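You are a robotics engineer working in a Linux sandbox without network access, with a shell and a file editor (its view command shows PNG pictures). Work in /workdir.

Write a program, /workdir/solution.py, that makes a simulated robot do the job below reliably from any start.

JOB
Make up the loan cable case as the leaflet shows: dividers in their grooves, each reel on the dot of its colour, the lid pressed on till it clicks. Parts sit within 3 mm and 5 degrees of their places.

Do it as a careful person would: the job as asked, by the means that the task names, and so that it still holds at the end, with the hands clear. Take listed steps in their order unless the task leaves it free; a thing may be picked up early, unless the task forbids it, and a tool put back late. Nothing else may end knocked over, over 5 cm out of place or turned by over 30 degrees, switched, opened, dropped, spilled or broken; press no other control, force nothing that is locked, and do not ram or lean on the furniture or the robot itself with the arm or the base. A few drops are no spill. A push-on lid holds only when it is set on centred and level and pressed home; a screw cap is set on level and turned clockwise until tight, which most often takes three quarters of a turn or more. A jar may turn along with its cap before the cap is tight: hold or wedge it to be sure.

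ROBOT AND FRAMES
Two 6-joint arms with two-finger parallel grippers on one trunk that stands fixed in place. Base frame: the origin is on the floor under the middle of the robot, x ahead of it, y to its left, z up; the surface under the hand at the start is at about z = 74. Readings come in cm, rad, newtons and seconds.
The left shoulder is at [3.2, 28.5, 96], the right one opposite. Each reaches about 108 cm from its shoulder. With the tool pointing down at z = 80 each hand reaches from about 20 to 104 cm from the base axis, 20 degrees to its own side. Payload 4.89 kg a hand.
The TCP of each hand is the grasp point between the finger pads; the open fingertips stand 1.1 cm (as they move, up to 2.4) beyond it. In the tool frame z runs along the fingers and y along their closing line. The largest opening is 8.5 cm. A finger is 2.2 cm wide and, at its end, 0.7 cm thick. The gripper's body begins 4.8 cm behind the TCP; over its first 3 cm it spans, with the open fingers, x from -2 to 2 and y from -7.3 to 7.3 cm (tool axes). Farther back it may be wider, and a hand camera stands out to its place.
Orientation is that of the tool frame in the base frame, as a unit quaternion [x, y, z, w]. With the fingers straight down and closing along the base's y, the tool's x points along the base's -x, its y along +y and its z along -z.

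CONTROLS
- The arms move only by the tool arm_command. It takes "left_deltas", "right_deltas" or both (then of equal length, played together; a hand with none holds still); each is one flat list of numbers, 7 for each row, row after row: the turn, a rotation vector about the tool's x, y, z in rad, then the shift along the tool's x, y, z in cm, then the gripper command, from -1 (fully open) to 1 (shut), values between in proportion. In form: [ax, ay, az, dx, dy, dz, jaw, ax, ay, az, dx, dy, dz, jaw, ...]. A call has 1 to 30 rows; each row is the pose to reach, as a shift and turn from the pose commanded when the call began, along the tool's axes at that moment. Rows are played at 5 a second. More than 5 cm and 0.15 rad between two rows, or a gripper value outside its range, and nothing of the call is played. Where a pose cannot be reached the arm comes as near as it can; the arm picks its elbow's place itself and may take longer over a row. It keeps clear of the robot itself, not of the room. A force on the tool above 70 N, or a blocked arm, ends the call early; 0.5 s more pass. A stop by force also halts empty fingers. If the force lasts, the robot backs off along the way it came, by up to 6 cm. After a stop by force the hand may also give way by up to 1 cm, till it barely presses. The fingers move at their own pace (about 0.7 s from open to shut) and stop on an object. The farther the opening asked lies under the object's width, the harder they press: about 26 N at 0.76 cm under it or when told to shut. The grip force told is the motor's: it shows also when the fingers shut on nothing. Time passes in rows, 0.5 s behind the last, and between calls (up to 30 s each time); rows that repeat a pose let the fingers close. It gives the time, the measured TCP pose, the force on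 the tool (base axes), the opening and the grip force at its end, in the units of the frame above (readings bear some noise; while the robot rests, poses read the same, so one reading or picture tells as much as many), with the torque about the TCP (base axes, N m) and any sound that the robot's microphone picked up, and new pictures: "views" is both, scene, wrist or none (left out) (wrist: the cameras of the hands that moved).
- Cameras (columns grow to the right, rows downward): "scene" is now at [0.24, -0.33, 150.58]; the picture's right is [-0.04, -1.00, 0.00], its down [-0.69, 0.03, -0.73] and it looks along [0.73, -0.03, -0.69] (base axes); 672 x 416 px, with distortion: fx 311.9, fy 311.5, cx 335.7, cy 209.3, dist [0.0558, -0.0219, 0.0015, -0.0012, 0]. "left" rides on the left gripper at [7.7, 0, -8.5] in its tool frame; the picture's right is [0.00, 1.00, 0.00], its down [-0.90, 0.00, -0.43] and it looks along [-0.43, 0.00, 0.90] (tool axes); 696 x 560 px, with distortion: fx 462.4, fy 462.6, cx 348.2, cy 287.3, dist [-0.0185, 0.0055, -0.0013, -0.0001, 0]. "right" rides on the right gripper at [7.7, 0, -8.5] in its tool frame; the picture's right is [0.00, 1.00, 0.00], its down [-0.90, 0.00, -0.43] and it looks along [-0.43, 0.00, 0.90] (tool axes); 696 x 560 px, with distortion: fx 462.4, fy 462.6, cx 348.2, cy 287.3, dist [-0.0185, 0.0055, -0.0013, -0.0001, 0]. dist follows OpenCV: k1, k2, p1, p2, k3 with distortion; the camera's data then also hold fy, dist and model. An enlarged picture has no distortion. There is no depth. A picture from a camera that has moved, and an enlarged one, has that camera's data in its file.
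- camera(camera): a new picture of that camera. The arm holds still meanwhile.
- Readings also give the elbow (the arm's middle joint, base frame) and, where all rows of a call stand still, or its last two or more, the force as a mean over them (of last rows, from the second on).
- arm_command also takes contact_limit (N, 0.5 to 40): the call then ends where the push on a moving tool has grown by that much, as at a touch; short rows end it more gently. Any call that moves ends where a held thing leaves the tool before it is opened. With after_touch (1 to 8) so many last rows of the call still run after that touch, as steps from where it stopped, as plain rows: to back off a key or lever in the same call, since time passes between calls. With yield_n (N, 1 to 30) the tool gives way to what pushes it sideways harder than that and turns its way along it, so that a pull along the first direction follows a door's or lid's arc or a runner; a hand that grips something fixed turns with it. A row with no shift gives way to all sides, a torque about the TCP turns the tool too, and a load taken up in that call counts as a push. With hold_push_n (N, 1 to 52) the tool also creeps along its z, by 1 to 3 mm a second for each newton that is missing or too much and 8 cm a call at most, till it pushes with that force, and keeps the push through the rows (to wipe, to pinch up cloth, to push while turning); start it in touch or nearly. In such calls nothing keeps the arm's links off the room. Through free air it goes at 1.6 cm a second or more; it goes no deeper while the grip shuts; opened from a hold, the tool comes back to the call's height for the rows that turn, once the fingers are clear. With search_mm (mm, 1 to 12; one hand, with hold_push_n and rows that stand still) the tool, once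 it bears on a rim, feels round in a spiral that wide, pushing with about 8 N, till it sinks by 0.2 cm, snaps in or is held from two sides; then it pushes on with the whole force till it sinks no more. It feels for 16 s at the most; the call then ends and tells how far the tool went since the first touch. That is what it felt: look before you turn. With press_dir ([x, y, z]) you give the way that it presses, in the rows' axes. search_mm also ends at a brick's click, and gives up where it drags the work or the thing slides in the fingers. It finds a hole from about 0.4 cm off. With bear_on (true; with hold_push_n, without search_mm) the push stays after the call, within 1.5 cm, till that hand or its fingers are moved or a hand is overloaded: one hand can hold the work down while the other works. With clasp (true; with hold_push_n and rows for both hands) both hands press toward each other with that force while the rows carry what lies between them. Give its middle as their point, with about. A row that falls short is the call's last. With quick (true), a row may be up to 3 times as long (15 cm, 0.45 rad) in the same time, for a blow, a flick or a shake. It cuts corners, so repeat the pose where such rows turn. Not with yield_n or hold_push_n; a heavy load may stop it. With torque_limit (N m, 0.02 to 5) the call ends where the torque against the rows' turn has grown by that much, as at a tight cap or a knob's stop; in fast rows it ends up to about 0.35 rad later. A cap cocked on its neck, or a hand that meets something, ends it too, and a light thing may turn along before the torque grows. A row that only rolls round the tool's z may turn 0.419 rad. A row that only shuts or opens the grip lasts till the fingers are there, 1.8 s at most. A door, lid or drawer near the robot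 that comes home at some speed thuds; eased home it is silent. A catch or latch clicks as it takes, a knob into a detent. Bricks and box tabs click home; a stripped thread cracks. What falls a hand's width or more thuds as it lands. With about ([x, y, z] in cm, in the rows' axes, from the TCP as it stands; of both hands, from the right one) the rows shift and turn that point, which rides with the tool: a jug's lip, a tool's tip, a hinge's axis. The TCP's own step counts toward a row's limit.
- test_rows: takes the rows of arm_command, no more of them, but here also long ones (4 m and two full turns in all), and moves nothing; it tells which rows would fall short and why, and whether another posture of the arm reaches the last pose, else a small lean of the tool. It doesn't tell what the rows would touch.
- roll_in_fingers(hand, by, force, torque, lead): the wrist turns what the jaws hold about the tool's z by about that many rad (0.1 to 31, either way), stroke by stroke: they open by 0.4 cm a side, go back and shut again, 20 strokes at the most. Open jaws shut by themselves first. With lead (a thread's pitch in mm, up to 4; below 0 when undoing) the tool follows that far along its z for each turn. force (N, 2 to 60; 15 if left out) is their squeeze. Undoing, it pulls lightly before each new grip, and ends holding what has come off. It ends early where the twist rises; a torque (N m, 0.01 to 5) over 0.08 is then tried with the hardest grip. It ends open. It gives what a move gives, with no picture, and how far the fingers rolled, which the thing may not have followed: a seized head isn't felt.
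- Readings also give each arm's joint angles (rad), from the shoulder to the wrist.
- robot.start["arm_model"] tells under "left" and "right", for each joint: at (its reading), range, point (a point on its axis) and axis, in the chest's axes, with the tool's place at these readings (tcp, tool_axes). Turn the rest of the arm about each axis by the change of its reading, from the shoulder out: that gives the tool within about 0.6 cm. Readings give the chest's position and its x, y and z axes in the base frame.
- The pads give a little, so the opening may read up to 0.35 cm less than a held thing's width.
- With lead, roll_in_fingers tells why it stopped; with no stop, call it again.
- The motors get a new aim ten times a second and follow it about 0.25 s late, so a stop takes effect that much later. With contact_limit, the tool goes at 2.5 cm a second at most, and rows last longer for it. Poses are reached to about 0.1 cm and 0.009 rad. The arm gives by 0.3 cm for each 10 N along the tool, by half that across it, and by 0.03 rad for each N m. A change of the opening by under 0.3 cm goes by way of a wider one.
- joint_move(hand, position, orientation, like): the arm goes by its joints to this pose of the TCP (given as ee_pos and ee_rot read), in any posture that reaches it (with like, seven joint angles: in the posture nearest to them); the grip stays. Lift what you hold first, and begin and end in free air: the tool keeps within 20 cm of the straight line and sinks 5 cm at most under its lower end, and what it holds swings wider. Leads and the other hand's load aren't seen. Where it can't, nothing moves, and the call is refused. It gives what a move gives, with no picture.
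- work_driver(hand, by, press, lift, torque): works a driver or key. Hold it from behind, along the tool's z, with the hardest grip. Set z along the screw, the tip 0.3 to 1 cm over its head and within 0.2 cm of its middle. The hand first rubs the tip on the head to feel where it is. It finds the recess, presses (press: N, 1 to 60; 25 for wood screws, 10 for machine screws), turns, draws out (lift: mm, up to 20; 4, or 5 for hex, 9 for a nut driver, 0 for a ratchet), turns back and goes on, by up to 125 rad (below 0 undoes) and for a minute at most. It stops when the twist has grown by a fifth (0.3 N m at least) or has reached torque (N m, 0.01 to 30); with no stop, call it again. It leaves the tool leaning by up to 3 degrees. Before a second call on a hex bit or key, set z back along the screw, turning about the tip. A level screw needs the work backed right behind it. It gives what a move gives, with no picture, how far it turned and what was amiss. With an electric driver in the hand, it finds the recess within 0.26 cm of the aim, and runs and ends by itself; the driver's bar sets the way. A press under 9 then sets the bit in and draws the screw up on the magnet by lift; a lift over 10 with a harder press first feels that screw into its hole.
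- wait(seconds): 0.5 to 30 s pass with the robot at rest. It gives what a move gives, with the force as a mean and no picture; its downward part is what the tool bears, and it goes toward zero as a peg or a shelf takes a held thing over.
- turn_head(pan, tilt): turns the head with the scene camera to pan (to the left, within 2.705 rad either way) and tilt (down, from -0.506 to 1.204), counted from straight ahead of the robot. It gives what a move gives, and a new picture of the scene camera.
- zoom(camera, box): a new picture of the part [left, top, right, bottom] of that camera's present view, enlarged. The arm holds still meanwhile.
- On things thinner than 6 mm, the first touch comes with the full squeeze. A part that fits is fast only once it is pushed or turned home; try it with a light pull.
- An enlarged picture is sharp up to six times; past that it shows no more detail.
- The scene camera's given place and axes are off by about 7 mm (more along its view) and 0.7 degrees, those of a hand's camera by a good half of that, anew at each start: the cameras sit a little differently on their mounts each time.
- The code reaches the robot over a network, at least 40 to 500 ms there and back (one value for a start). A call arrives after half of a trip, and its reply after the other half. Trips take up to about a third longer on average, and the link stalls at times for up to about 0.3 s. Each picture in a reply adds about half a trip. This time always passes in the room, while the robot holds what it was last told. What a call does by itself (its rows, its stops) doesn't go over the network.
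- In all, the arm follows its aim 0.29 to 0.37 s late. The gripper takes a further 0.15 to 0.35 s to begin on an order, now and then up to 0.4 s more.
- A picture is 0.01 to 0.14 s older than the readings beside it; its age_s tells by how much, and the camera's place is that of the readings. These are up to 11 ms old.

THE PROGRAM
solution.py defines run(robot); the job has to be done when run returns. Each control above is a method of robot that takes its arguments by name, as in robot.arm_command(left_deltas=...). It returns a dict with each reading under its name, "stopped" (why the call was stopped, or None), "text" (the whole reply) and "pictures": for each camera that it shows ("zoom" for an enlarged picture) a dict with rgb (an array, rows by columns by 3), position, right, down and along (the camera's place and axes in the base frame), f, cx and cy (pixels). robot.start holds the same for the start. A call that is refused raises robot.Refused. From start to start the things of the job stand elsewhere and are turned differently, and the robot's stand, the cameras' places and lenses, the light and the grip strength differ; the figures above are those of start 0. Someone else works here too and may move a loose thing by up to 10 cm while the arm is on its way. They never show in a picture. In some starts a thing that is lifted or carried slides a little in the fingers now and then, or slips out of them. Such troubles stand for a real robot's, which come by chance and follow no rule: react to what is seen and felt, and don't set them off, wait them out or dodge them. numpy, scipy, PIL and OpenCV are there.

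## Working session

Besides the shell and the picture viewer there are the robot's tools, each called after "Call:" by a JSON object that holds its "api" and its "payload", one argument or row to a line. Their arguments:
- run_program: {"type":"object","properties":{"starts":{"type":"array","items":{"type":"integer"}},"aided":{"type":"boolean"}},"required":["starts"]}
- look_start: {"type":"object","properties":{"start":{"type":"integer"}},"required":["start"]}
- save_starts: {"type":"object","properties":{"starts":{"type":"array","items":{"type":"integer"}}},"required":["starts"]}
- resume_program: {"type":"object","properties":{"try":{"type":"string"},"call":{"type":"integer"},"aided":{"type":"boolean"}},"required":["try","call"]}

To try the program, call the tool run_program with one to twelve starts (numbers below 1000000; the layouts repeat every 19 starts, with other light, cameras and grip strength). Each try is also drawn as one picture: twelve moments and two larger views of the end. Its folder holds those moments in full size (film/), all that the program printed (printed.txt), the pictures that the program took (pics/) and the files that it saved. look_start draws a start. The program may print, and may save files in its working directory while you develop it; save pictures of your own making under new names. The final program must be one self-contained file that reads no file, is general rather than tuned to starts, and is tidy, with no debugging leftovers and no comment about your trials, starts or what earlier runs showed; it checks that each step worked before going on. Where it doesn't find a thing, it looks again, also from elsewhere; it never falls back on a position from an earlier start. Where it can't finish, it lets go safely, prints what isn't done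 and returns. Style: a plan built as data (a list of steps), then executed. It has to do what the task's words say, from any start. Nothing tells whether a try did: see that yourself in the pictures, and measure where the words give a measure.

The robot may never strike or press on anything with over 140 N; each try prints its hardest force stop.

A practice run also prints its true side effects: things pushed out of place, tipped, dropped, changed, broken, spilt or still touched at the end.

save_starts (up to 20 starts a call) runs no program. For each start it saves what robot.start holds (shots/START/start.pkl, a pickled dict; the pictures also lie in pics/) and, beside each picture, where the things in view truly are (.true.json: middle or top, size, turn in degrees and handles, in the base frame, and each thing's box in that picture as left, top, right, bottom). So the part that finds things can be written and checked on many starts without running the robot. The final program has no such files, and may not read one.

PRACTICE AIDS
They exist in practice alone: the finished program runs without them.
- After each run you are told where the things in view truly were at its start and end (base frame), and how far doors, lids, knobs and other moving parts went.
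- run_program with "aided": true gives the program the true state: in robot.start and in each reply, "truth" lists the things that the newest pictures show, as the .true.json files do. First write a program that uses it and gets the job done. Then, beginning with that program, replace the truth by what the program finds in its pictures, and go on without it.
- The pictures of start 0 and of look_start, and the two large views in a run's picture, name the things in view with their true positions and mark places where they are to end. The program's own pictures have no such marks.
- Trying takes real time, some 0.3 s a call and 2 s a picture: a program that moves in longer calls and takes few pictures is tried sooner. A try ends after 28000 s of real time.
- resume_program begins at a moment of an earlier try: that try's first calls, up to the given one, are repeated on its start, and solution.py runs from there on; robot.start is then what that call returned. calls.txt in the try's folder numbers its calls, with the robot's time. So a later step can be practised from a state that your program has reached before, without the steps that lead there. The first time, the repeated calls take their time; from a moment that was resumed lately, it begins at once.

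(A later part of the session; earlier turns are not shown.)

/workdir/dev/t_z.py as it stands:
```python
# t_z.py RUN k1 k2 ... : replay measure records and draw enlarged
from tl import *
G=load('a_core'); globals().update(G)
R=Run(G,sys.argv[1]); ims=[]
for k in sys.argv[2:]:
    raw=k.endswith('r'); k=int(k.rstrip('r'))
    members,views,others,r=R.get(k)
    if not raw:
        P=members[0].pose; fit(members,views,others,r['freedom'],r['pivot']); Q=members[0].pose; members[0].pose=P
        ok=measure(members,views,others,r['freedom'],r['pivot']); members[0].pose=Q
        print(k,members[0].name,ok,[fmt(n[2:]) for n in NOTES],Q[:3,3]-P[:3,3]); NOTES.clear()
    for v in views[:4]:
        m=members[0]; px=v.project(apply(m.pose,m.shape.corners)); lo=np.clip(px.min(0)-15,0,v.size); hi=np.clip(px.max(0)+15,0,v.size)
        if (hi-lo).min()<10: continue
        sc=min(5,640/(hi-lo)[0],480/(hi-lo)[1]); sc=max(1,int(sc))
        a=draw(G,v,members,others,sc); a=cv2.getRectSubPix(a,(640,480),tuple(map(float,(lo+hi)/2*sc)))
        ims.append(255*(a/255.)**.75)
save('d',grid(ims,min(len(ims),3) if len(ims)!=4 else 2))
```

View /workdir/pics/d.png

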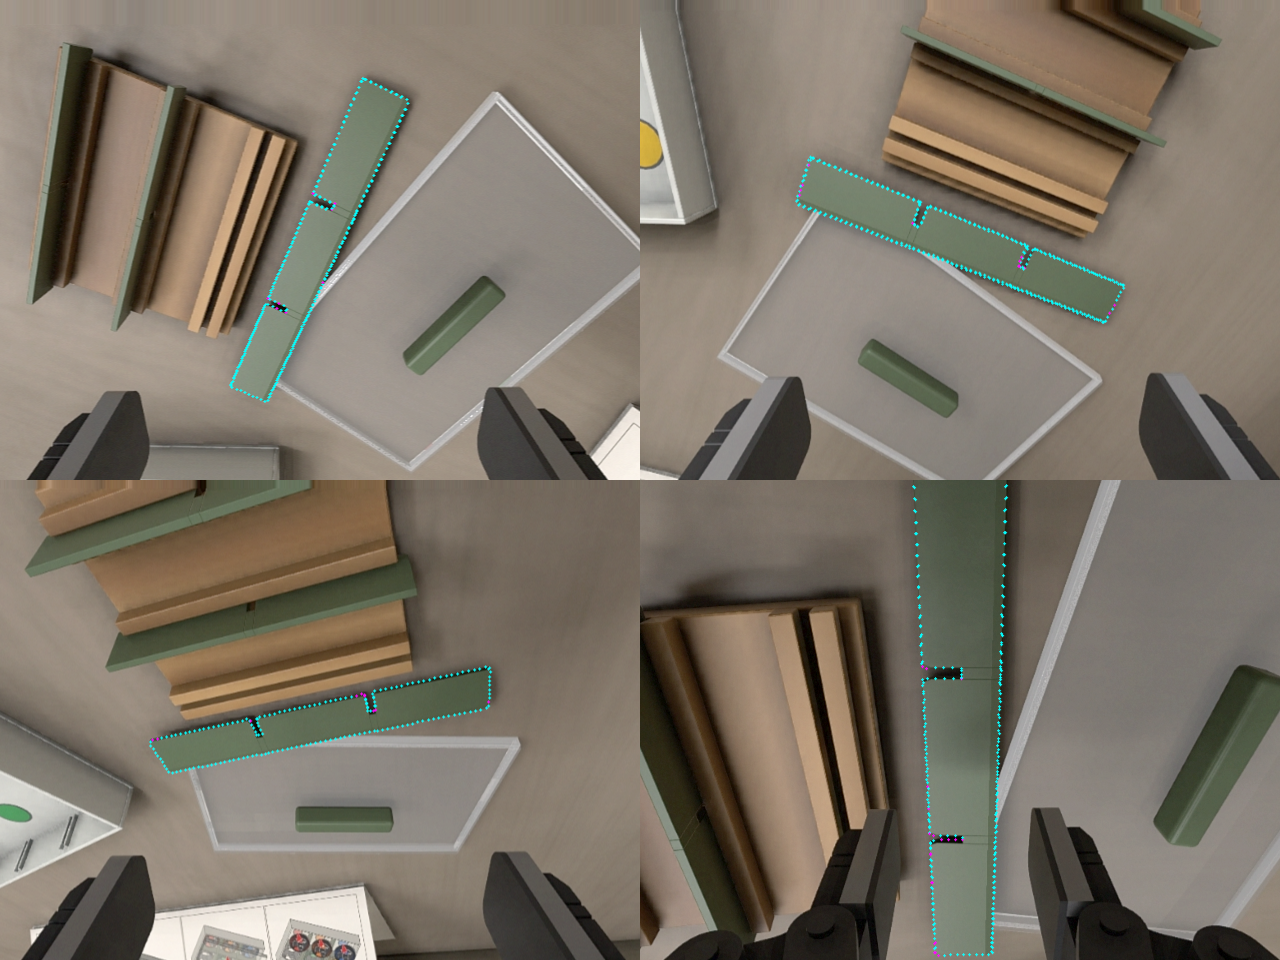

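```bash
cd /workdir/runs/011_start5; awk '$1>745 && $1<850' out.txt | cut -c1-190 | grep -v 'w 8.5'; echo ......; awk '$1>1005 && $1<1075' out.txt | cut -c1-190 | grep -v 'w 8.5'
```

```text
 755.0   measure#159 white reel sup 0.99 n 421 share 0.88 bal 29.6 [ 68.67 -19.65  75.54] err [-0.03 -0.05  0.14] yaw -0.8 tilt 2.4/0
 755.0   measure#160 white reel sup 0.76 n 326 share 0.76 bal 29.4 [ 68.67 -19.63  75.52] err [-0.03 -0.03  0.12] yaw 178.7 tilt 3.8/0
 755.0   measure#161 white reel sup 0.96 n 408 share 0.87 bal 29.6 [ 68.7  -19.65  75.45] err [ 0.   -0.05  0.05] yaw -0.3 tilt 0.0/0
 755.0   LOCATE white reel True err [ 0.   -0.05  0.05] yaw -0.3 tilt 0.0/0
 755.0   pick white reel right (np.float64(5.71062349567484), array([0.  , 0.14, 0.  ])) [ 0.05 -0.08  4.36] (1.6, 3.2, 1.0, False)
 759.0     play#389 r 8  [ 69.41 -19.43  82.82] yaw 6 [-0.  8.] e [-0.01  0.15 -0.  ] 0.4 w 3.19 F [0.2, 0.0, -0.1]  
 760.3   measure#162 white reel sup 0.99 n 197 share 0.89 bal 14.2 [ 68.71 -19.64  75.5 ] err [ 0.01 -0.04  0.1 ] yaw -0.3 tilt 0.3/0
 761.9     play#392 r 2  [ 69.11 -19.44  80.94] yaw 6 [-0.  8.] e [-0.01  0.15  0.05] 0.3 w 3.19 F [0.8, -0.6, 0.2]  
 764.4     play#393 r 8 {'contact_limit': 3} [ 68.8  -19.48  78.45] yaw 6 [-0.  8.] e [0.01 0.14 0.03] 0.3 w 3.19 F [0.7, 0.7, -0.6]  
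 766.5     play#394 r 3  [ 68.81 -19.48  78.46] yaw 6 [-0.  8.] e [0.02 0.14 0.04] 0.3 w 0.01 F [-0.1, 0.4, 0.1]  
 768.5     play#395 r 3  [ 68.81 -19.48  78.46] yaw 6 [-0.  8.] e [0.02 0.14 0.04] 0.3 w 3.21 F [0.7, 0.1, 0.2]  
 770.0     play#396 r 3  [ 69.33 -19.45  82.38] yaw 6 [-0.  8.] e [0.01 0.11 0.  ] 0.3 w 3.21 F [-0.8, 0.2, 0.3]  
 770.0 >> Trying again: the fingers missed the white reel.
 782.1   measure#163 white reel sup 0.97 n 381 share 0.92 bal 29.6 [ 72.11 -12.89  75.57] err [0.01 0.01 0.17] yaw -1.2 tilt 2.3/0
 782.1   measure#164 white reel sup 0.75 n 307 share 0.83 bal 29.9 [ 72.11 -12.87  75.59] err [0.01 0.03 0.19] yaw -179.9 tilt 3.4/0
 782.1   measure#165 white reel sup 0.42 n 73 share 0.73 bal 12.5 [ 60.42 -13.65  72.17] err [-11.68  -0.75  -3.23] yaw -48.2 tilt 84.5/0
 782.1   measure#166 white reel sup 0.37 n 70 share 0.72 bal 12.9 [ 60.47 -13.71  72.17] err [-11.63  -0.81  -3.23] yaw -156.2 tilt 85.6/0
 782.1   SEARCH#167 white reel True [102, 103]
 782.1   measure#168 white reel sup 0.94 n 363 share 0.94 bal 29.3 [ 72.15 -12.86  75.45] err [0.05 0.04 0.05] yaw -0.4 tilt 0.0/0
 782.1   LOCATE white reel True err [0.05 0.04 0.05] yaw -0.4 tilt 0.0/0
 794.4   measure#169 white reel sup 0.98 n 403 share 0.85 bal 29.5 [ 72.09 -12.9   75.56] err [-0.01 -0.    0.16] yaw -0.7 tilt 2.7/0
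 794.4   measure#170 white reel sup 0.76 n 330 share 0.73 bal 29.6 [ 72.03 -12.85  75.51] err [-0.07  0.05  0.11] yaw -158.2 tilt 8.3/0
 794.4   measure#171 white reel sup 0.96 n 399 share 0.84 bal 29.4 [ 72.13 -12.89  75.45] err [0.03 0.01 0.05] yaw -0.0 tilt 0.0/0
 794.4   LOCATE white reel True err [0.03 0.01 0.05] yaw -0.0 tilt 0.0/0
 794.4   pick white reel right (np.float64(16.989403881058387), array([ 0.  ,  0.14, -0.  ])) [ 0.06 -0.07  4.36] (1.6, 3.2, 1.0, False)
 798.6     play#410 r 9  [ 72.82 -12.57  82.87] yaw 17 [0. 8.] e [0.01 0.11 0.05] 0.3 w 3.15 F [0.5, -0.5, 0.9]  
 799.9   measure#172 white reel sup 1.00 n 200 share 0.84 bal 14.3 [ 72.12 -12.88  75.5 ] err [0.02 0.02 0.1 ] yaw 0.0 tilt 0.3/0
 801.5     play#413 r 2  [ 72.5  -12.59  80.99] yaw 17 [0. 8.] e [-0.01  0.16  0.1 ] 0.5 w 3.15 F [-0.1, 0.1, -0.3]  
 804.0     play#414 r 8 {'contact_limit': 3} [ 72.22 -12.73  78.48] yaw 17 [0. 8.] e [0.03 0.13 0.07] 0.5 w 3.15 F [0.0, -0.3, 0.4]  
 806.0     play#415 r 3  [ 72.22 -12.73  78.48] yaw 17 [0. 8.] e [0.03 0.13 0.07] 0.5 w 1.59 F [-0.1, -0.6, 0.5]  
 807.7     play#416 r 4  [ 72.24 -12.73  83.08] yaw 17 [0. 8.] e [0.05 0.13 0.07] 0.5 w 1.59 F [-0.9, -0.1, 0.6]  
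 813.0     play#417 r 22  [89.72 -4.89 83.23] yaw -114 [0. 8.] e [-0.04  0.18 -0.03] 0.4 w 1.59 F [0.3, -0.1, -1.0]  
 817.5   measure#173 white reel sup 0.92 n 236 share 0.84 bal 20.7 [89.75 -4.78 80.2 ] err [-0.05  0.02 -0.  ] yaw -0.9 tilt 0.6/0
 817.5   measure#174 white reel sup 0.92 n 236 share 0.83 bal 21.2 [89.75 -4.78 80.19] err [-0.05  0.02 -0.01] yaw -0.9 tilt 0.5/0
 817.5   measure#175 white reel sup 0.92 n 236 share 0.84 bal 20.7 [89.75 -4.78 80.2 ] err [-0.05  0.02 -0.  ] yaw -0.9 tilt 0.8/0
 817.5   measure#176 case sup 0.86 n 1100 share 0.82 bal 147.0 [83.86 -0.45 75.8 ] err [-0.04  0.05 -0.  ] yaw 0.1 tilt 0.0/0
 820.9     play#422 r 8  [89.77 -4.84 82.51] yaw -114 [0. 7.] e [ 0.03  0.2  -0.05] 0.5 w 1.59 F [0.4, 1.0, -0.2]  
 820.9   settle [-0.19  0.06 -0.08] [-0.39  0.25 -0.17]
 823.6     play#423 r 9  [89.71 -5.03 82.64] yaw -114 [-0.  8.] e [-0.01  0.19  0.03] 0.1 w 1.59 F [0.7, -0.1, -0.4]  
 823.6   settle [-0.01  0.04  0.08] [ 0.42 -0.17  0.04]
 826.2     play#424 r 9  [89.76 -5.13 82.52] yaw -114 [0. 7.] e [ 0.01  0.1  -0.02] 0.4 w 1.59 F [0.4, 0.8, -0.9]  
 826.2   settle [ 0.08 -0.05 -0.03] [-0.24  0.21 -0.1 ]
 829.6     play#425 r 12 {'contact_limit': 5} [89.72 -5.05 78.9 ] yaw -114 [0. 7.] e [-0.03  0.18  0.47] 0.4 w 1.59 F [0.6, -0.2, 1.5] stopped in row 12 (right hand): the force on the tool c
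 829.6   STAGE white reel 0 [-0.01 -0.05 -0.01] [-0.32  0.05  0.03]
 830.7     play#426 r 1  [89.72 -5.06 78.9 ] yaw -114 [0. 7.] e [-0.03  0.17 -0.01] 0.4 w 1.59 F [0.6, 0.3, 0.0]  
 832.6     play#427 r 3  [89.71 -5.06 78.9 ] yaw -114 [0. 7.] e [-0.04  0.17 -0.01] 0.4 w 2.9 F [0.3, 0.2, -0.6]  
 834.0     play#428 r 3  [89.53 -5.65 82.91] yaw -114 [0. 7.] e [-0.01  0.07  0.03] 0.4 w 2.9 F [0.2, 1.1, -0.4]  
 835.3   measure#177 case sup 0.90 n 1438 share 0.78 bal 167.5 [83.87 -0.49 75.8 ] err [-0.03  0.01 -0.  ] yaw 0.1 tilt 0.0/0
 835.3   measure#178 white reel sup 0.94 n 293 share 0.96 bal 23.1 [89.73 -5.   75.87] err [0.03 0.   0.07] yaw -1.3 tilt 2.2/0
 835.3 >> Done: put the white reel on its dot.
......
1009.3   measure#209 orange reel sup 0.97 n 366 share 0.93 bal 29.3 [ 96.46 -17.59  75.57] err [-0.04  0.01  0.17] yaw 0.8 tilt 1.9/0
1009.3   measure#210 orange reel sup 0.66 n 257 share 0.82 bal 29.5 [ 96.46 -17.59  75.56] err [-0.04  0.01  0.16] yaw -179.3 tilt 1.6/0
1009.3   measure#211 orange reel sup 0.92 n 354 share 0.94 bal 29.6 [ 96.49 -17.57  75.45] err [-0.01  0.03  0.05] yaw 0.9 tilt 0.0/0
1009.3   LOCATE orange reel True err [-0.01  0.03  0.05] yaw 0.9 tilt 0.0/0
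1009.3   pick orange reel right (np.float64(7.895520650233315), array([-0.  , -0.14, -0.  ])) [ 0.02 -0.09  4.36] (1.6, 3.2, 1.0, False)
1013.1     play#524 r 7  [ 95.84 -17.49  82.71] yaw 8 [-0. -8.] e [ 0.06  0.18 -0.11] 0.3 w 3.22 F [0.5, -0.4, 0.1]  
1014.4   measure#212 orange reel sup 0.97 n 178 share 0.96 bal 13.6 [ 96.5  -17.56  75.47] err [-0.    0.04  0.07] yaw 0.9 tilt 0.2/0
1015.9     play#527 r 2  [ 96.07 -17.48  80.69] yaw 8 [-0. -8.] e [ 0.03  0.15 -0.17] 0.6 w 3.22 F [0.0, -0.1, -0.4]  
1018.4     play#528 r 8 {'contact_limit': 3} [ 96.39 -17.46  78.29] yaw 8 [-0. -8.] e [-0.01  0.12 -0.09] 0.4 w 3.22 F [0.7, 0.4, 0.3]  
1020.3     play#529 r 3  [ 96.39 -17.46  78.31] yaw 8 [-0. -8.] e [-0.01  0.12 -0.07] 0.4 w 1.55 F [0.0, -0.7, 0.2]  
1021.9     play#530 r 4  [ 96.37 -17.47  82.91] yaw 8 [-0. -8.] e [-0.03  0.11 -0.07] 0.4 w 0.86 F [0.5, -0.4, -0.5]  
1021.9 >> Trying again: the orange reel slipped out.
1025.1     play#532 r 3  [ 96.38 -17.47  82.91] yaw 8 [-0. -8.] e [-0.02  0.11 -0.07] 0.4 w 2.86 F [0.1, 0.7, 0.5]  
1026.5     play#533 r 3  [ 95.94 -17.48  86.82] yaw 8 [-0. -8.] e [ 0.11  0.18 -0.12] 0.4 w 2.86 F [-0.1, -0.5, 0.2]  
1037.5   measure#213 orange reel sup 0.96 n 366 share 0.93 bal 28.9 [ 96.45 -17.42  75.58] err [-0.05 -0.02  0.18] yaw 0.3 tilt 1.2/0
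1037.5   measure#214 orange reel sup 0.67 n 264 share 0.83 bal 29.6 [ 96.47 -17.43  75.59] err [-0.03 -0.03  0.19] yaw -169.2 tilt 2.0/0
1037.5   measure#215 orange reel sup 0.96 n 365 share 0.93 bal 29.0 [ 96.45 -17.42  75.58] err [-0.05 -0.02  0.18] yaw 0.4 tilt 1.2/0
1037.5   measure#216 orange reel sup 0.63 n 249 share 0.83 bal 29.4 [ 96.48 -17.42  75.59] err [-0.02 -0.02  0.19] yaw -147.3 tilt 2.4/0
1037.5   measure#217 orange reel sup 0.96 n 365 share 0.93 bal 29.0 [ 96.46 -17.42  75.57] err [-0.04 -0.02  0.17] yaw 0.2 tilt 0.9/0
1037.5   measure#218 orange reel sup 0.64 n 253 share 0.83 bal 29.3 [ 96.48 -17.42  75.58] err [-0.02 -0.02  0.18] yaw -146.1 tilt 2.0/0
1037.5   SEARCH#219 orange reel True [135, 136]
1037.5   measure#220 orange reel sup 0.90 n 346 share 0.93 bal 29.6 [ 96.5  -17.41  75.45] err [-0.   -0.01  0.05] yaw -0.0 tilt 0.0/0
1037.5   LOCATE orange reel True err [-0.   -0.01  0.05] yaw -0.0 tilt 0.0/0
1037.5   pick orange reel right (np.float64(6.972610917772834), array([-0.  , -0.14, -0.  ])) [ 0.02 -0.09  4.36] (1.6, 3.2, 1.0, False)
1042.5     play#540 r 10  [ 95.8  -17.36  82.67] yaw 7 [ 0. -8.] e [ 0.02  0.14 -0.15] 0.3 w 3.23 F [-0.3, -0.2, 0.9]  
1043.7   measure#221 orange reel sup 0.97 n 178 share 0.96 bal 13.7 [ 96.45 -17.43  75.45] err [-0.05 -0.03  0.05] yaw -0.0 tilt 0.2/0
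1045.3     play#543 r 2  [ 96.   -17.33  80.74] yaw 7 [ 0. -8.] e [ 0.    0.16 -0.09] 0.4 w 3.23 F [0.3, -0.4, 0.3]  
1047.8     play#544 r 8 {'contact_limit': 3} [ 96.41 -17.33  78.23] yaw 7 [ 0. -8.] e [ 0.06  0.12 -0.13] 0.3 w 3.23 F [0.0, 1.0, 0.2]  
1049.8     play#545 r 3  [ 96.4  -17.32  78.26] yaw 7 [ 0. -8.] e [ 0.05  0.13 -0.1 ] 0.4 w 1.53 F [0.2, 0.4, 1.8]  
1051.5     play#546 r 4  [ 96.46 -17.31  82.84] yaw 7 [ 0. -8.] e [ 0.11  0.14 -0.12] 0.4 w 1.53 F [0.0, -0.8, 0.1]  
1054.6     play#547 r 11  [80.85 -1.83 83.24] yaw 36 [-0. -8.] e [ 0.01  0.18 -0.02] 0.3 w 1.53 F [-0.7, 0.3, -0.4]  
1059.8   measure#222 orange reel sup 0.97 n 251 share 0.86 bal 21.4 [80.87 -1.79 80.43] err [-0.03  0.01  0.03] yaw 0.2 tilt 0.5/0
1059.8   measure#223 orange reel sup 0.97 n 251 share 0.87 bal 21.4 [80.87 -1.79 80.43] err [-0.03  0.01  0.03] yaw 0.2 tilt 0.5/0
1059.8   measure#224 orange reel sup 0.97 n 252 share 0.86 bal 21.5 [80.87 -1.79 80.43] err [-0.03  0.01  0.03] yaw 0.2 tilt 0.5/0
1059.8   measure#225 case sup 0.89 n 1611 share 0.81 bal 134.4 [83.9  -0.48 75.8 ] err [ 0.    0.02 -0.  ] yaw 0.2 tilt 0.0/0
1063.3     play#552 r 8  [80.95 -1.83 82.26] yaw 36 [ 0. -7.] e [ 0.04  0.14 -0.03] 0.4 w 1.53 F [0.4, 0.0, 0.1]  
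1063.3   settle [ 0.12 -0.09 -0.05] [-0.04 -0.4  -0.12]
1066.0     play#553 r 9  [80.96 -1.92 82.23] yaw 36 [-0. -8.] e [ 0.09  0.18 -0.09] 0.3 w 1.53 F [0.4, 0.8, -0.6]  
1066.0   settle [ 0.07 -0.01 -0.07] [0.28 0.18 0.22]
1068.7     play#554 r 9  [80.8  -1.95 82.33] yaw 36 [ 0. -7.] e [-0.02  0.2  -0.04] 0.3 w 1.53 F [0.9, -0.3, -0.3]  
1068.7   settle [-0.07 -0.08  0.05] [-0.15 -0.07 -0.11]
1072.0     play#555 r 12 {'contact_limit': 5} [80.85 -2.   78.67] yaw 36 [ 0. -7.] e [0.03 0.15 0.49] 0.3 w 1.53 F [-0.5, 0.4, 0.7] stopped in row 12 (right hand): the force on the tool chan
1072.0   STAGE orange reel 0 [ 0.01 -0.07  0.03] [-0.05 -0.14 -0.13]
1073.1     play#556 r 1  [80.85 -2.   78.67] yaw 36 [ 0. -7.] e [0.03 0.15 0.03] 0.3 w 1.53 F [0.1, 0.3, 0.4]  
```

```bash
cd /workdir/runs/011_start5; awk '$1>1185 && $1<1250' out.txt | cut -c1-190 | grep -v 'w 8.5'; echo ......; awk '$1>1595' out.txt | cut -c1-190 | grep -v 'w 8.5'
```

```text
1185.9     play#616 r 3  [77.86  4.25 78.59] yaw 166 [-0.  2.] e [ 0.08  0.18 -0.  ] 0.2 w 2.96 F [-0.1, 0.1, -0.2]  
1187.4     play#617 r 3  [77.64  4.26 82.61] yaw 166 [-0.  2.] e [-0.01  0.15  0.02] 0.2 w 2.96 F [-0.6, -0.9, 0.6]  
1188.7   measure#245 case sup 0.83 n 1986 share 0.75 bal 186.8 [83.8  -0.35 75.8 ] err [-0.   -0.05 -0.  ] yaw -0.3 tilt 0.0/0
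1188.7   measure#246 blue reel sup 0.83 n 247 share 0.92 bal 22.7 [77.87  4.25 75.9 ] err [-0.03  0.05  0.1 ] yaw 1.0 tilt 0.5/0
1188.7 >> Done: put the blue reel on its dot.
1206.7   measure#247 case sup 0.90 n 3331 share 0.81 bal 254.9 [83.83 -0.31 75.8 ] err [ 0.03 -0.01 -0.  ] yaw -0.2 tilt 0.0/0
1206.7   measure#248 long divider sup 0.83 n 225 share 0.79 bal 28.7 [83.86 -0.26 75.82] err [0.06 0.04 0.12] yaw -0.1 tilt 1.8/0
1206.7   measure#249 first short divider sup 0.73 n 86 share 0.72 bal 22.7 [85.25 -3.27 75.79] err [-0.05  0.03  0.09] yaw -0.2 tilt 1.7/0
1206.7   measure#250 second short divider sup 0.78 n 133 share 0.81 bal 21.6 [82.25  2.63 75.81] err [-0.05 -0.07  0.11] yaw -0.1 tilt 1.3/0
1206.7   measure#251 white reel sup 0.96 n 316 share 0.96 bal 26.7 [89.61 -4.88 75.94] err [-0.09  0.02  0.14] yaw -0.3 tilt 1.7/0
1206.7   measure#252 green reel sup 0.93 n 323 share 0.95 bal 28.8 [86.88  1.34 75.9 ] err [-0.02  0.04  0.1 ] yaw 1.4 tilt 0.2/0
1206.7   measure#253 yellow reel sup 0.95 n 325 share 0.88 bal 27.7 [83.86  7.17 75.89] err [-0.04  0.07  0.09] yaw 1.3 tilt 2.0/0
1206.7   measure#254 red reel sup 0.97 n 378 share 0.97 bal 29.7 [83.75 -7.7  75.9 ] err [-0.05  0.    0.1 ] yaw -0.3 tilt 2.8/0
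1206.7   measure#255 orange reel sup 0.94 n 366 share 0.88 bal 30.1 [80.83 -1.72 75.91] err [-0.07 -0.02  0.11] yaw 1.1 tilt 2.9/0
1206.7   measure#256 blue reel sup 0.93 n 378 share 0.96 bal 29.1 [77.86  4.3  75.96] err [-0.04  0.1   0.16] yaw 0.7 tilt 2.0/0
1206.7 >> Done: check the contents.
1223.2   measure#257 lid sup 0.89 n 1336 share 0.95 bal 40.8 [92.58 26.52 75.37] err [-0.02  0.02  0.07] yaw -0.6 tilt 0.8/0
1223.2   SEARCH#258 lid True [158, 159]
1223.2   measure#259 lid sup 0.83 n 1206 share 0.95 bal 40.4 [92.59 26.52 75.28] err [-0.01  0.02 -0.02] yaw -0.6 tilt 0.0/0
1223.2   LOCATE lid True err [-0.01  0.02 -0.02] yaw -0.6 tilt 0.0/0
1223.2   pick lid left (np.float64(-6.604929941740434), array([ 0., -0., -0.])) [0.   0.   2.89] (7.0, 8.5, 0.0, False)
1228.3   measure#260 lid sup 0.74 n 335 share 0.96 bal 18.6 [92.6  26.54 75.3 ] err [0.   0.04 0.  ] yaw -0.6 tilt 0.3/0
1234.9     play#640 l 3  [91.75 26.56 76.67] yaw -6 [0. 0.] e [-0.84  0.01 -0.24] 1.2 w 7.0 F [0.2, -0.5, 4.9]  
1236.6     play#641 l 4  [91.8  26.54 80.98] yaw -6 [0. 1.] e [-0.79 -0.01 -0.53] 1.4 w 7.0 F [-0.3, 0.2, -0.8]  
1240.6     play#642 l 14  [83.49 -0.34 81.53] yaw 27 [0. 1.] e [-0.34 -0.03 -0.21] 1.4 w 7.0 F [-0.9, 0.2, -1.0]  
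1246.8   measure#261 lid sup 0.68 n 244 share 0.81 bal 22.1 [83.87 -0.17 80.61] err [-0.33 -0.17  0.41] yaw 0.1 tilt 0.4/1
1246.8   measure#262 lid sup 0.23 n 79 share 0.64 bal 25.9 [83.88 -0.17 79.78] err [-0.32 -0.17 -0.42] yaw 0.6 tilt 9.0/1
1246.8   measure#263 lid sup 0.71 n 261 share 0.83 bal 21.5 [83.86 -0.18 80.62] err [-0.34 -0.18  0.42] yaw 0.1 tilt 0.6/1
1246.8   measure#264 case sup 0.27 n 575 share 0.07 bal 183.9 [83.85 -0.32 75.8 ] err [ 0.05 -0.02 -0.  ] yaw -0.4 tilt 0.0/0
1246.8 >> Trying again: the case is no longer where it was.
......
1596.2     play#815 l 11  [90.61 28.13 95.65] yaw -49 [1. 1.] e [-0.51  0.08  0.17] 1.3 w 8.36 F [0.7, -0.2, -0.7]  
1601.6     play#818 l 15  [90.65 25.61 95.56] yaw 36 [-0.  3.] e [-0.56  0.13  0.02] 1.4 w 8.36 F [-0.6, -0.1, -0.8]  
1602.9   measure#312 lid sup 0.92 n 1312 share 0.94 bal 38.4 [92.52 26.37 75.39] err [ 0.02 -0.03  0.09] yaw -0.3 tilt 0.6/0
1602.9   measure#313 lid sup 0.81 n 1168 share 0.95 bal 38.6 [92.53 26.37 75.28] err [ 0.03 -0.03 -0.02] yaw -0.3 tilt 0.0/0
1602.9   LOCATE lid True err [ 0.03 -0.03 -0.02] yaw -0.3 tilt 0.0/0
1602.9   pick lid left (np.float64(-5.287771296676779), array([ 0., -0.,  0.])) [0.   0.   2.89] (7.0, 8.5, 0.0, False)
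1606.0     play#821 l 9  [91.8  26.42 81.4 ] yaw -4 [0. 1.] e [-0.73  0.05  0.01] 1.4 w 8.36 F [0.2, -0.1, 0.3]  
1607.3   measure#314 lid sup 0.77 n 415 share 0.97 bal 18.8 [92.5  26.39 75.31] err [ 0.   -0.01  0.01] yaw -0.3 tilt 0.3/0
1608.9     play#824 l 2  [91.67 26.39 79.46] yaw -4 [0. 1.] e [-0.81 -0.    0.04] 1.4 w 8.36 F [-0.1, -0.1, 0.1]  
1611.3     play#825 l 8 {'contact_limit': 3} [91.65 26.41 76.94] yaw -4 [0. 1.] e [-0.85  0.02  0.02] 1.4 w 8.36 F [0.0, 1.6, -0.1]  
1613.4     play#826 l 3  [91.65 26.4  76.98] yaw -4 [0. 1.] e [-0.85  0.01  0.06] 1.4 w 7.01 F [-0.2, 0.7, -0.4]  
1615.8     play#827 l 4  [91.74 26.51 81.51] yaw -4 [0. 1.] e [-0.76  0.12 -0.01] 1.4 w 0.81 F [0.1, -0.2, 0.2] stopped in row 4 (left hand): the held thing left the tool; the commanded p 
1615.8 >> Trying again: the left arm stopped short: stopped in row 4 (left hand): the held thing left the tool; the commanded pose is now the measured one.
1619.5     play#829 l 3  [91.74 26.51 81.51] yaw -4 [0. 1.] e [0. 0. 0.] 0.0 w 8.3 F [0.0, -0.1, -0.1]  
1621.0     play#830 l 3  [91.79 26.6  85.54] yaw -4 [0. 0.] e [0.01 0.07 0.03] 0.1 w 8.3 F [0.3, -0.5, -0.9]  
1624.1     play#831 l 11  [90.46 28.65 96.71] yaw -59 [ 0. -0.] e [-0.03  0.12  0.  ] 0.3 w 8.3 F [-0.2, 0.2, 0.6]  
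1629.9     play#834 l 17  [89.5  24.74 96.59] yaw 38 [ 0. -1.] e [ 0.01  0.   -0.05] 0.3 w 8.3 F [0.7, -0.2, 0.6]  
1631.2   measure#315 lid sup 0.63 n 901 share 0.71 bal 35.8 [92.45 26.23 76.31] err [-0.15 -0.07  1.01] yaw 0.0 tilt 7.3/0
1631.2   LOCATE lid True err [-0.15 -0.07  1.01] yaw 0.0 tilt 7.3/0
1631.2   pick lid left (np.float64(-5.110062227606916), array([-0.03, -0.12, -0.  ])) [0.   0.   2.89] (7.0, 8.5, 0.0, False)
1634.4     play#837 l 10  [91.72 26.12 82.38] yaw -5 [-2. -7.] e [0.04 0.02 0.01] 0.1 w 8.3 F [-0.1, -0.3, 0.6]  
1635.7   measure#316 lid sup 0.54 n 337 share 0.71 bal 20.2 [92.41 26.19 75.93] err [-0.19 -0.11  0.63] yaw 0.2 tilt 7.5/0
1635.7 >> Trying again: the lid is no longer where it was.
1640.6     play#841 l 12  [91.14 28.46 95.96] yaw -61 [-0. -0.] e [-0.04 -0.01 -0.03] 0.2 w 8.3 F [-0.1, -0.2, 0.5]  
1646.4     play#844 l 17  [91.08 25.08 96.11] yaw 40 [0. 2.] e [-0.02 -0.02  0.04] 0.3 w 8.3 F [0.6, -0.6, -0.2]  
1647.7   measure#317 lid sup 0.59 n 713 share 0.68 bal 36.1 [92.37 26.24 76.33] err [-0.23 -0.06  1.03] yaw -0.2 tilt 9.1/0
1647.7   measure#318 lid sup 0.94 n 1412 share 0.97 bal 37.6 [92.58 26.29 75.4 ] err [-0.02 -0.01  0.1 ] yaw -0.1 tilt 0.4/0
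1647.7   measure#319 lid sup 0.94 n 1412 share 0.97 bal 37.6 [92.58 26.29 75.4 ] err [-0.02 -0.01  0.1 ] yaw -0.1 tilt 0.4/0
1647.7   SEARCH#320 lid True [209, 210]
1647.7   measure#321 lid sup 0.86 n 1306 share 0.95 bal 38.0 [92.59 26.3  75.28] err [-0.01  0.   -0.02] yaw -0.1 tilt 0.0/0
1647.7   LOCATE lid True err [-0.01  0.   -0.02] yaw -0.1 tilt 0.0/0
1647.7   pick lid left (np.float64(-5.055582848292188), array([-0., -0., -0.])) [0.   0.   2.89] (7.0, 8.5, 0.0, False)
1651.6     play#847 l 9  [92.59 26.31 81.41] yaw -5 [ 0. -0.] e [-0.    0.01  0.02] 0.2 w 8.3 F [-0.8, 0.5, 0.2]  
1652.9   measure#322 lid sup 0.79 n 478 share 0.95 bal 20.7 [92.57 26.32 75.3 ] err [-0.03  0.02 -0.  ] yaw -0.1 tilt 0.3/0
1654.5     play#850 l 2  [92.52 26.38 79.45] yaw -5 [-0. -0.] e [-0.03  0.05  0.04] 0.2 w 8.3 F [-0.3, 0.0, -0.6]  
1656.9     play#851 l 8 {'contact_limit': 3} [92.58 26.28 76.96] yaw -5 [-0. -0.] e [ 0.02 -0.05  0.05] 0.2 w 8.3 F [0.1, 0.6, 0.4]  
1658.8     play#852 l 3  [92.58 26.31 76.95] yaw -5 [-0. -0.] e [ 0.02 -0.02  0.04] 0.2 w 6.98 F [-0.5, 0.1, -0.6]  
1660.5     play#853 l 4  [92.55 26.31 81.53] yaw -5 [-0. -0.] e [-0.01 -0.02  0.02] 0.2 w 6.98 F [0.4, 0.6, 0.1]  
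1663.1     play#854 l 14  [87.59 11.2  81.66] yaw 12 [-0. -0.] e [ 3.75 11.5  -0.08] 13.4 w 0.0 F [-0.1, 0.5, 0.9] stopped in row 10 (left hand): the held thing left the tool; the commanded 
1663.1 >> Trying again: the left arm stopped short: stopped in row 10 (left hand): the held thing left the tool; the commanded pose is now the measured one.
1663.1 >> Stopping: too many mishaps while trying to press the lid on till it clicks.
1665.8     play#855 l 9  [92.55 26.45 81.58] yaw -5 [ 0. -0.] e [-0.01  0.12  0.07] 0.1 w 0.0 F [0.3, -0.2, -0.6]  
1669.1     play#856 l 15 {'contact_limit': 4} [92.61 26.46 77.99] yaw -5 [-0. -0.] e [0.05 0.13 1.68] 0.1 w 0.0 F [0.3, 0.0, 1.3] stopped in row 13 (left hand): the force on the tool changed
1671.5     play#857 l 3  [92.61 26.48 77.92] yaw -5 [-0. -0.] e [ 0.05  0.15 -0.07] 0.1 w 8.32 F [-0.3, 0.1, 0.4]  
1673.0     play#858 l 3  [92.59 26.48 81.97] yaw -5 [-0. -0.] e [ 0.05  0.15 -0.02] 0.1 w 8.32 F [-0.2, 0.7, -0.2]  
1676.3     play#859 l 12  [58.1  38.02 97.99] yaw -0 [-0. -0.] e [ 0.1   0.02 -0.01] 0.4 w 8.32 F [-0.1, 0.4, -0.1]  
1676.3 >> Not done: press the lid on till it clicks.
```

```bash
cd /workdir/runs/011_start5; grep 'play#[0-9]* l' out.txt | sed -E 's/^ *([0-9.]+) +play#([0-9]+) l ([0-9]+) +(\{[^}]*\})? *(\[[^]]*\]) yaw (-?[0-9]+) (\[[^]]*\]) e (\[[^]]*\]) ([0-9.]+) w .*F \[[^]]*\] (.{0,20}).*/\1 #\2 n\3 \5 \6 \7 e\8 \9/' | awk '$1>520 && $1<1240' | cut -c1-110 | awk 'NR%1==0' | head -70
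```

```text
521.8 #259 n3 [83.19 25.27 77.53] -83 [-1. 12.] e[-0.01 -0.03 -0.06] 0.3
523.5 #260 n4 [83.19 25.28 82.13] -83 [-1. 12.] e[-0.01 -0.02 -0.06] 0.3
528.3 #261 n17 [73.05  2.04 88.32] -65 [  0. -72.] e[ 0.02 -0.04 -0.07] 0.2
544.8 #269 n3 [73.06  2.05 88.32] -65 [  0. -72.] e[ 0.03 -0.03 -0.07] 0.2
546.8 #270 n6 [69.84  9.   90.86] -65 [  0. -72.] e[ 0.02  0.02 -0.  ] 0.1
552.9 #271 n22 [57.96 37.96 97.96] -0 [ 0. -0.] e[-0.04 -0.04 -0.04] 0.3
560.5 #273 n12 [ 58.66  -0.79 102.69] 1 [  0. -33.] e[-0.05 -0.13 -0.18] 0.2
607.5 #305 n17 [71.81 24.33 91.48] -62 [-0.  2.] e[-0.08 -0.07 -0.23] 0.1
613.1 #308 n16 [71.54 23.97 91.5 ] 30 [0. 2.] e[-0.13 -0.11 -0.21] 0.2
618.4 #311 n14 [64.81 26.49 89.53] -18 [  0. -26.] e[-0.1  -0.13 -0.23] 0.5
625.2 #314 n16 [71.71 21.93 82.91] -84 [-2. -0.] e[-0.15 -0.12 -0.25] 0.3
628.1 #317 n2 [71.78 21.93 80.94] -84 [-2. -0.] e[-0.14 -0.11 -0.24] 0.2
630.5 #318 n8 [71.87 21.84 78.46] -84 [-2. -0.] e[-0.14 -0.2  -0.22] 0.2
632.6 #319 n3 [71.87 21.84 78.45] -84 [-2. -0.] e[-0.14 -0.2  -0.23] 0.2
634.3 #320 n4 [71.87 21.94 83.02] -84 [-2. -0.] e[-0.14 -0.1  -0.26] 0.2
638.0 #321 n14 [83.35 -4.68 82.21] -154 [-0.  0.] e[ 0.   -0.24 -0.14] 0.4
647.8 #326 n8 [83.12 -4.66 81.03] -154 [-0. -1.] e[-0.09 -0.15 -0.16] 0.3
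650.5 #327 n9 [83.22 -4.5  81.17] -154 [-0.  0.] e[-0.06 -0.13 -0.16] 0.4
653.1 #328 n9 [83.17 -4.46 81.13] -154 [-0. -1.] e[-0.1  -0.09 -0.21] 0.4
654.6 #329 n3 [83.24 -4.5  80.18] -154 [-0. -1.] e[-0.03 -0.13 -0.17] 0.4
659.6 #333 n9 [83.29 -4.5  77.64] -154 [-0. -0.] e[ 0.02 -0.13  0.43] 0.6
662.8 #337 n1 [83.26 -4.51 77.64] -154 [-0. -0.] e[-0.01 -0.14  0.12] 0.6
664.5 #338 n3 [83.26 -4.5  77.49] -154 [-0. -1.] e[-0.01 -0.13 -0.03] 0.4
666.0 #339 n3 [83.29 -4.46 81.5 ] -154 [-0. -1.] e[-0.03 -0.11 -0.02] 0.4
678.3 #344 n16 [66.91 24.12 91.64] -65 [-0.  1.] e[-0.18 -0.21 -0.06] 0.2
684.0 #347 n16 [66.82 23.4  91.6 ] 28 [-0.  1.] e[-0.13 -0.19 -0.11] 0.2
689.0 #350 n13 [60.04 25.7  89.6 ] -16 [  0. -26.] e[-0.14 -0.13 -0.16] 0.3
695.5 #353 n16 [67.3  21.41 83.05] -84 [-1. -0.] e[-0.11 -0.16 -0.12] 0.1
698.4 #356 n2 [67.35 21.42 81.1 ] -84 [-1. -0.] e[-0.1  -0.16 -0.09] 0.1
700.9 #357 n8 [67.36 21.43 78.65] -84 [-1. -0.] e[-0.12 -0.15 -0.04] 0.1
702.8 #358 n3 [67.36 21.43 78.64] -84 [-1. -0.] e[-0.12 -0.15 -0.05] 0.1
704.5 #359 n4 [67.32 21.42 83.16] -84 [-1. -0.] e[-0.16 -0.16 -0.13] 0.1
709.1 #360 n19 [84.31  3.38 82.25] 26 [-0.  0.] e[-0.13 -0.07 -0.1 ] 0.1
718.9 #365 n8 [84.52  3.45 81.42] 26 [0. 3.] e[-0.07 -0.12 -0.04] 0.3
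721.6 #366 n9 [84.55  3.56 81.39] 26 [0. 3.] e[-0.1  -0.12 -0.1 ] 0.4
724.3 #367 n9 [84.55  3.59 81.51] 26 [-0.  4.] e[-0.14 -0.1  -0.04] 0.5
726.0 #368 n4 [84.6   3.59 80.39] 26 [-0.  4.] e[-0.09 -0.1  -0.06] 0.5
730.7 #372 n9 [84.63  3.6  77.95] 26 [0. 4.] e[-0.06 -0.09  0.59] 0.4
734.2 #376 n1 [84.64  3.6  77.95] 26 [0. 3.] e[-0.05 -0.09  0.14] 0.4
736.4 #377 n3 [84.59  3.56 77.81] 26 [0. 3.] e[-0.1  -0.13  0.  ] 0.3
737.9 #378 n3 [84.73  3.7  81.86] 26 [0. 3.] e[-0.17 -0.08  0.06] 0.3
744.8 #382 n14 [57.79 37.77 97.98] 0 [0. 0.] e[-0.21 -0.23 -0.02] 0.4
816.3 #418 n12 [ 74.22   2.85 100.83] -26 [  0. -27.] e[ 0.01 -0.09  0.07] 0.3
839.4 #432 n12 [57.9  37.84 98.04] 0 [0. 0.] e[-0.1  -0.16  0.04] 0.6
875.1 #448 n19 [85.95 13.73 96.85] -86 [  0. -27.] e[-0.12 -0.02 -0.01] 0.5
897.1 #461 n19 [57.83 37.87 98.03] -0 [0. 0.] e[-0.17 -0.13  0.03] 0.4
927.7 #476 n9 [ 67.25  12.61 100.63] -18 [  0. -27.] e[-0.18 -0.02 -0.02] 0.8
947.7 #489 n9 [57.48 37.82 98.11] 1 [0. 1.] e[-0.52 -0.18  0.11] 0.9
977.3 #504 n12 [ 70.08   2.82 100.9 ] -37 [  1. -27.] e[-0.08 -0.08  0.04] 0.9
998.1 #517 n12 [57.53 37.92 98.07] 0 [0. 1.] e[-0.47 -0.08  0.07] 0.9
1058.5 #548 n15 [73.47  8.73 96.7 ] -55 [  1. -27.] e[-0.17 -0.06 -0.06] 1.0
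1082.6 #562 n15 [57.45 37.73 98.05] 1 [0. 1.] e[-0.55 -0.27  0.05] 1.2
1112.6 #578 n17 [78.07 10.11 96.99] -76 [  1. -26.] e[-0.19 -0.03 -0.17] 1.4
1134.4 #591 n17 [57.38 37.62 97.97] 1 [0. 1.] e[-0.62 -0.38 -0.03] 1.3
1169.5 #607 n21 [80.34 16.76 96.75] -101 [  1. -27.] e[-0.37 -0.   -0.22] 1.5
1194.7 #621 n21 [57.26 37.65 97.91] 1 [1. 1.] e[-0.74 -0.35 -0.09] 1.3
1215.6 #629 n11 [87.78 28.24 94.64] -52 [ 1. -1.] e[-0.58  0.1  -0.27] 1.4
1222.0 #632 n15 [87.26 24.3  94.5 ] 37 [ 0. -0.] e[-0.48  0.15 -0.41] 1.6
1227.0 #635 n9 [91.81 26.57 80.85] -6 [1. 1.] e[-0.78  0.05 -0.54] 1.4
1229.9 #638 n2 [91.72 26.59 78.94] -6 [1. 1.] e[-0.86  0.04 -0.47] 1.5
1232.3 #639 n8 [91.78 26.55 76.39] -6 [1. 1.] e[-0.81  0.   -0.52] 1.5
1234.9 #640 n3 [91.75 26.56 76.67] -6 [0. 0.] e[-0.84  0.01 -0.24] 1.2
1236.6 #641 n4 [91.8  26.54 80.98] -6 [0. 1.] e[-0.79 -0.01 -0.53] 1.4
```

```bash
cd /workdir/dev; python t_z.py 011_start5 264r 263
```

```text
263 lid 8.960447780912817 ['0.71 261.67 0.83 21.49'] [0.27 0.12 0.61]
```

View /workdir/pics/d.png

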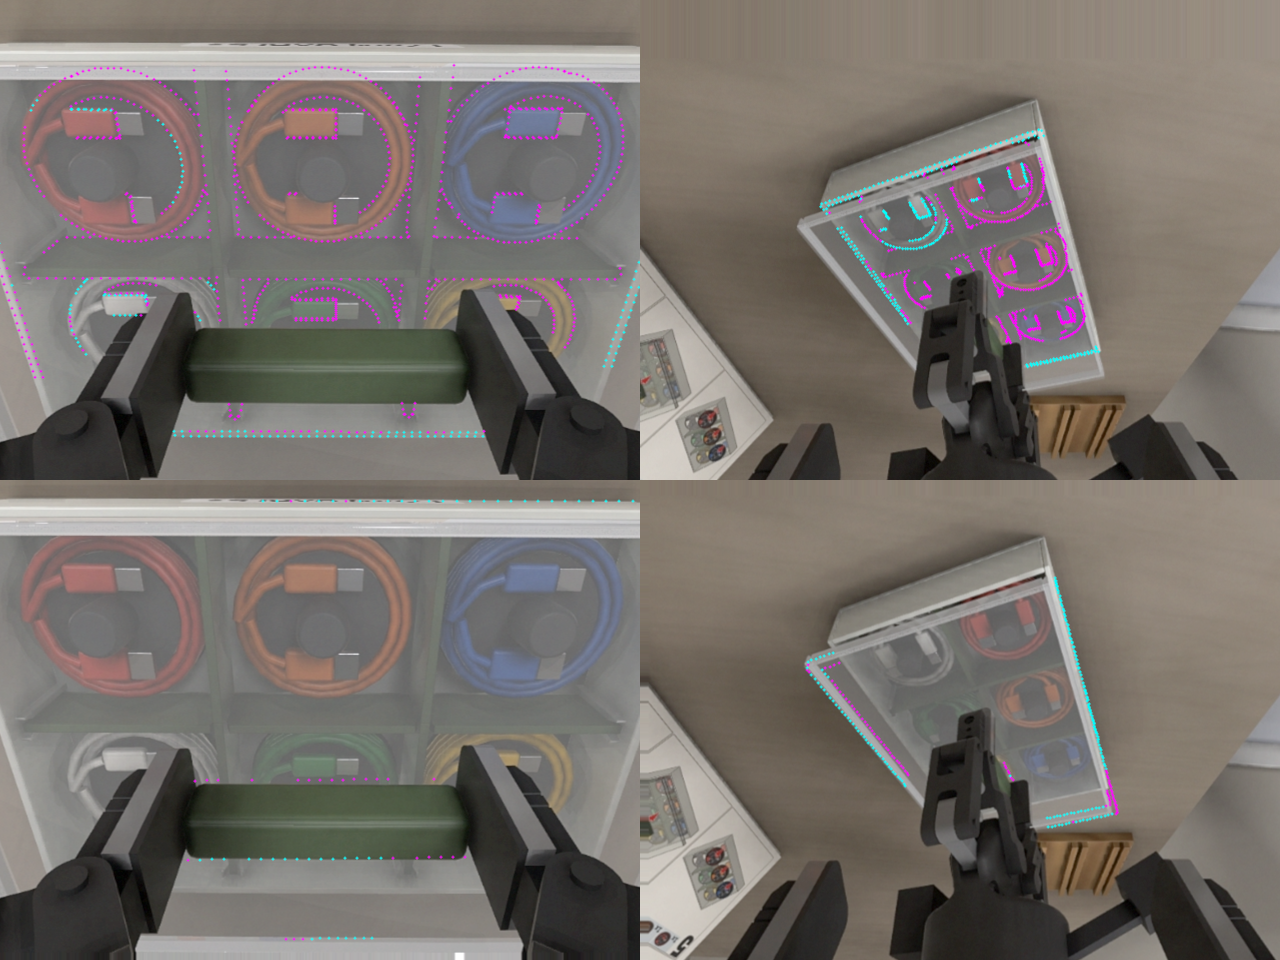

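```bash
cd /workdir; grep -rhoE "stopped in row [0-9]+ \((left|right) hand\): the force on the tool changed.{0,400}" runs/*/printed.txt runs/*/calls.txt runs/*/*.txt 2>/dev/null | awk '{ if (length($0)>150) print }' | head -2; head -c 600 runs/011_start5/calls.txt; grep -n "425" runs/011_start5/calls.txt | head -3 | cut -c1-400; ls runs/011_start5; grep 'play#[0-9]* r' runs/011_start5/out.txt | grep -F '[ 57\|[ 58' | head; grep -E 'play#[0-9]+ r [0-9]+ +\[ ?5[78]' runs/011_start5/out.txt | cut -c1-130
```

```text
stopped in row 15 (left hand): the force on the tool changed by as much as was asked; the commanded pose now lies on the row's line, as far along as the tool got ["stopped in row 15 (left hand): the force on the tool changed by as much as was asked; the commanded pose now lies on the row's line, as far along as the tool got"]
stopped in row 15 (left hand): the force on the tool changed by as much as was asked; the commanded pose now lies on the row's line, as far along as the tool got ["stopped in row 15 (left hand): the force on the tool changed by as much as was asked; the commanded pose now lies on the row's line, as far along as the tool got"]
1 2.3 s arm_command
2 4.8 s arm_command
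3 6.0 s wait
4 6.2 s camera
5 10.5 s arm_command
6 11.8 s wait
7 11.9 s camera
8 15.7 s arm_command
9 17.0 s wait
10 17.2 s camera
11 20.4 s arm_command
12 21.6 s wait
13 21.8 s camera
14 25.2 s arm_command
15 26.5 s wait
16 26.6 s camera
17 31.6 s arm_command
18 32.9 s wait
19 33.0 s camera
20 36.6 s arm_command
21 37.9 s wait
22 38.1 s camera
23 40.9 s arm_command
24 44.3 s arm_command
25 45.6 s wait
26 45.8 s camera
27 49.5 s arm_command
28 50.8 s wait
29 51.0 s camera
30 54.8 s arm_command
31 56.1 s wait
32 56.2 s camera
33 59.6 s arm_command
34 60.9425:425 829.6 s arm_command
calls.txt
film
film.png
out.txt
pics
printed.txt
recs.pkl
solution.py
   2.3     play#1 r 6  [ 57.94 -37.88  97.99] yaw -0 [0. 0.] e [-0.06  0.12 -0.01] 0.0 w 8.53 F [-0.3, -0.7, 0.5]  
 100.2     play#45 r 9  [ 58.01 -37.91  97.99] yaw 0 [0. 0.] e [ 0.01  0.09 -0.01] 0.2 w 8.53 F [0.4, 0.8, -0.4]  
 603.2     play#304 r 15  [ 58.06 -37.86  98.02] yaw 0 [-0.  0.] e [0.06 0.14 0.02] 0.2 w 8.52 F [0.1, -0.2, 0.3]  
 673.2     play#343 r 21  [ 58.12 -37.95  98.12] yaw 0 [-0.  0.] e [0.12 0.05 0.12] 0.5 w 8.52 F [0.1, 0.2, 0.1]  
1211.5     play#628 r 14  [ 58.05 -37.87  98.18] yaw -0 [0. 0.] e [0.05 0.13 0.18] 0.1 w 8.52 F [0.7, 0.3, 0.3]  
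1268.3     play#656 r 14  [ 58.09 -37.82  97.95] yaw -0 [-0.  0.] e [ 0.09  0.18 -0.05] 0.5 w 8.52 F [-0.2, -0.5, -0.9]  
1299.9     play#671 r 14  [ 58.01 -37.93  97.99] yaw -0 [0. 0.] e [ 0.01  0.07 -0.01] 0.4 w 8.52 F [-0.7, -1.1, 0.1]  
1342.3     play#690 r 14  [ 57.99 -37.86  97.99] yaw -0 [-0.  0.] e [-0.01  0.14 -0.01] 0.5 w 8.52 F [0.2, 0.4, -0.1]  
1396.6     play#718 r 14  [ 58.05 -37.83  97.97] yaw -0 [-0. -0.] e [ 0.05  0.17 -0.03] 0.3 w 8.52 F [-0.5, 0.7, -0.1]  
1428.2     play#733 r 14  [ 58.02 -37.78  98.03] yaw -0 [-0.  0.] e [0.02 0.22 0.03] 0.5 w 8.52 F [-0.3, 0.9, 0.0]  
1470.2     play#752 r 14  [ 57.89 -37.59  98.04] yaw -0 [0. 0.] e [-0.11  0.41  0.04] 0.3 w 8.52 F [-0.8, 0.0, -0.3]  
1522.6     play#780 r 14  [ 57.9  -37.72  98.03] yaw -0 [ 0. -0.] e [-0.1   0.28  0.03] 0.4 w 8.52 F [0.9, 0.2, -1.4]  
1552.4     play#795 r 14  [ 57.88 -37.68  97.97] yaw -0 [ 0. -0.] e [-0.12  0.32 -0.03] 0.5 w 8.52 F [-0.2, 0.2, 0.0]  
1593.1     play#814 r 14  [ 57.92 -37.89  98.03] yaw -0 [0. 0.] e [-0.08  0.11  0.03] 0.3 w 8.52 F [0.7, -0.5, -0.1]  
```

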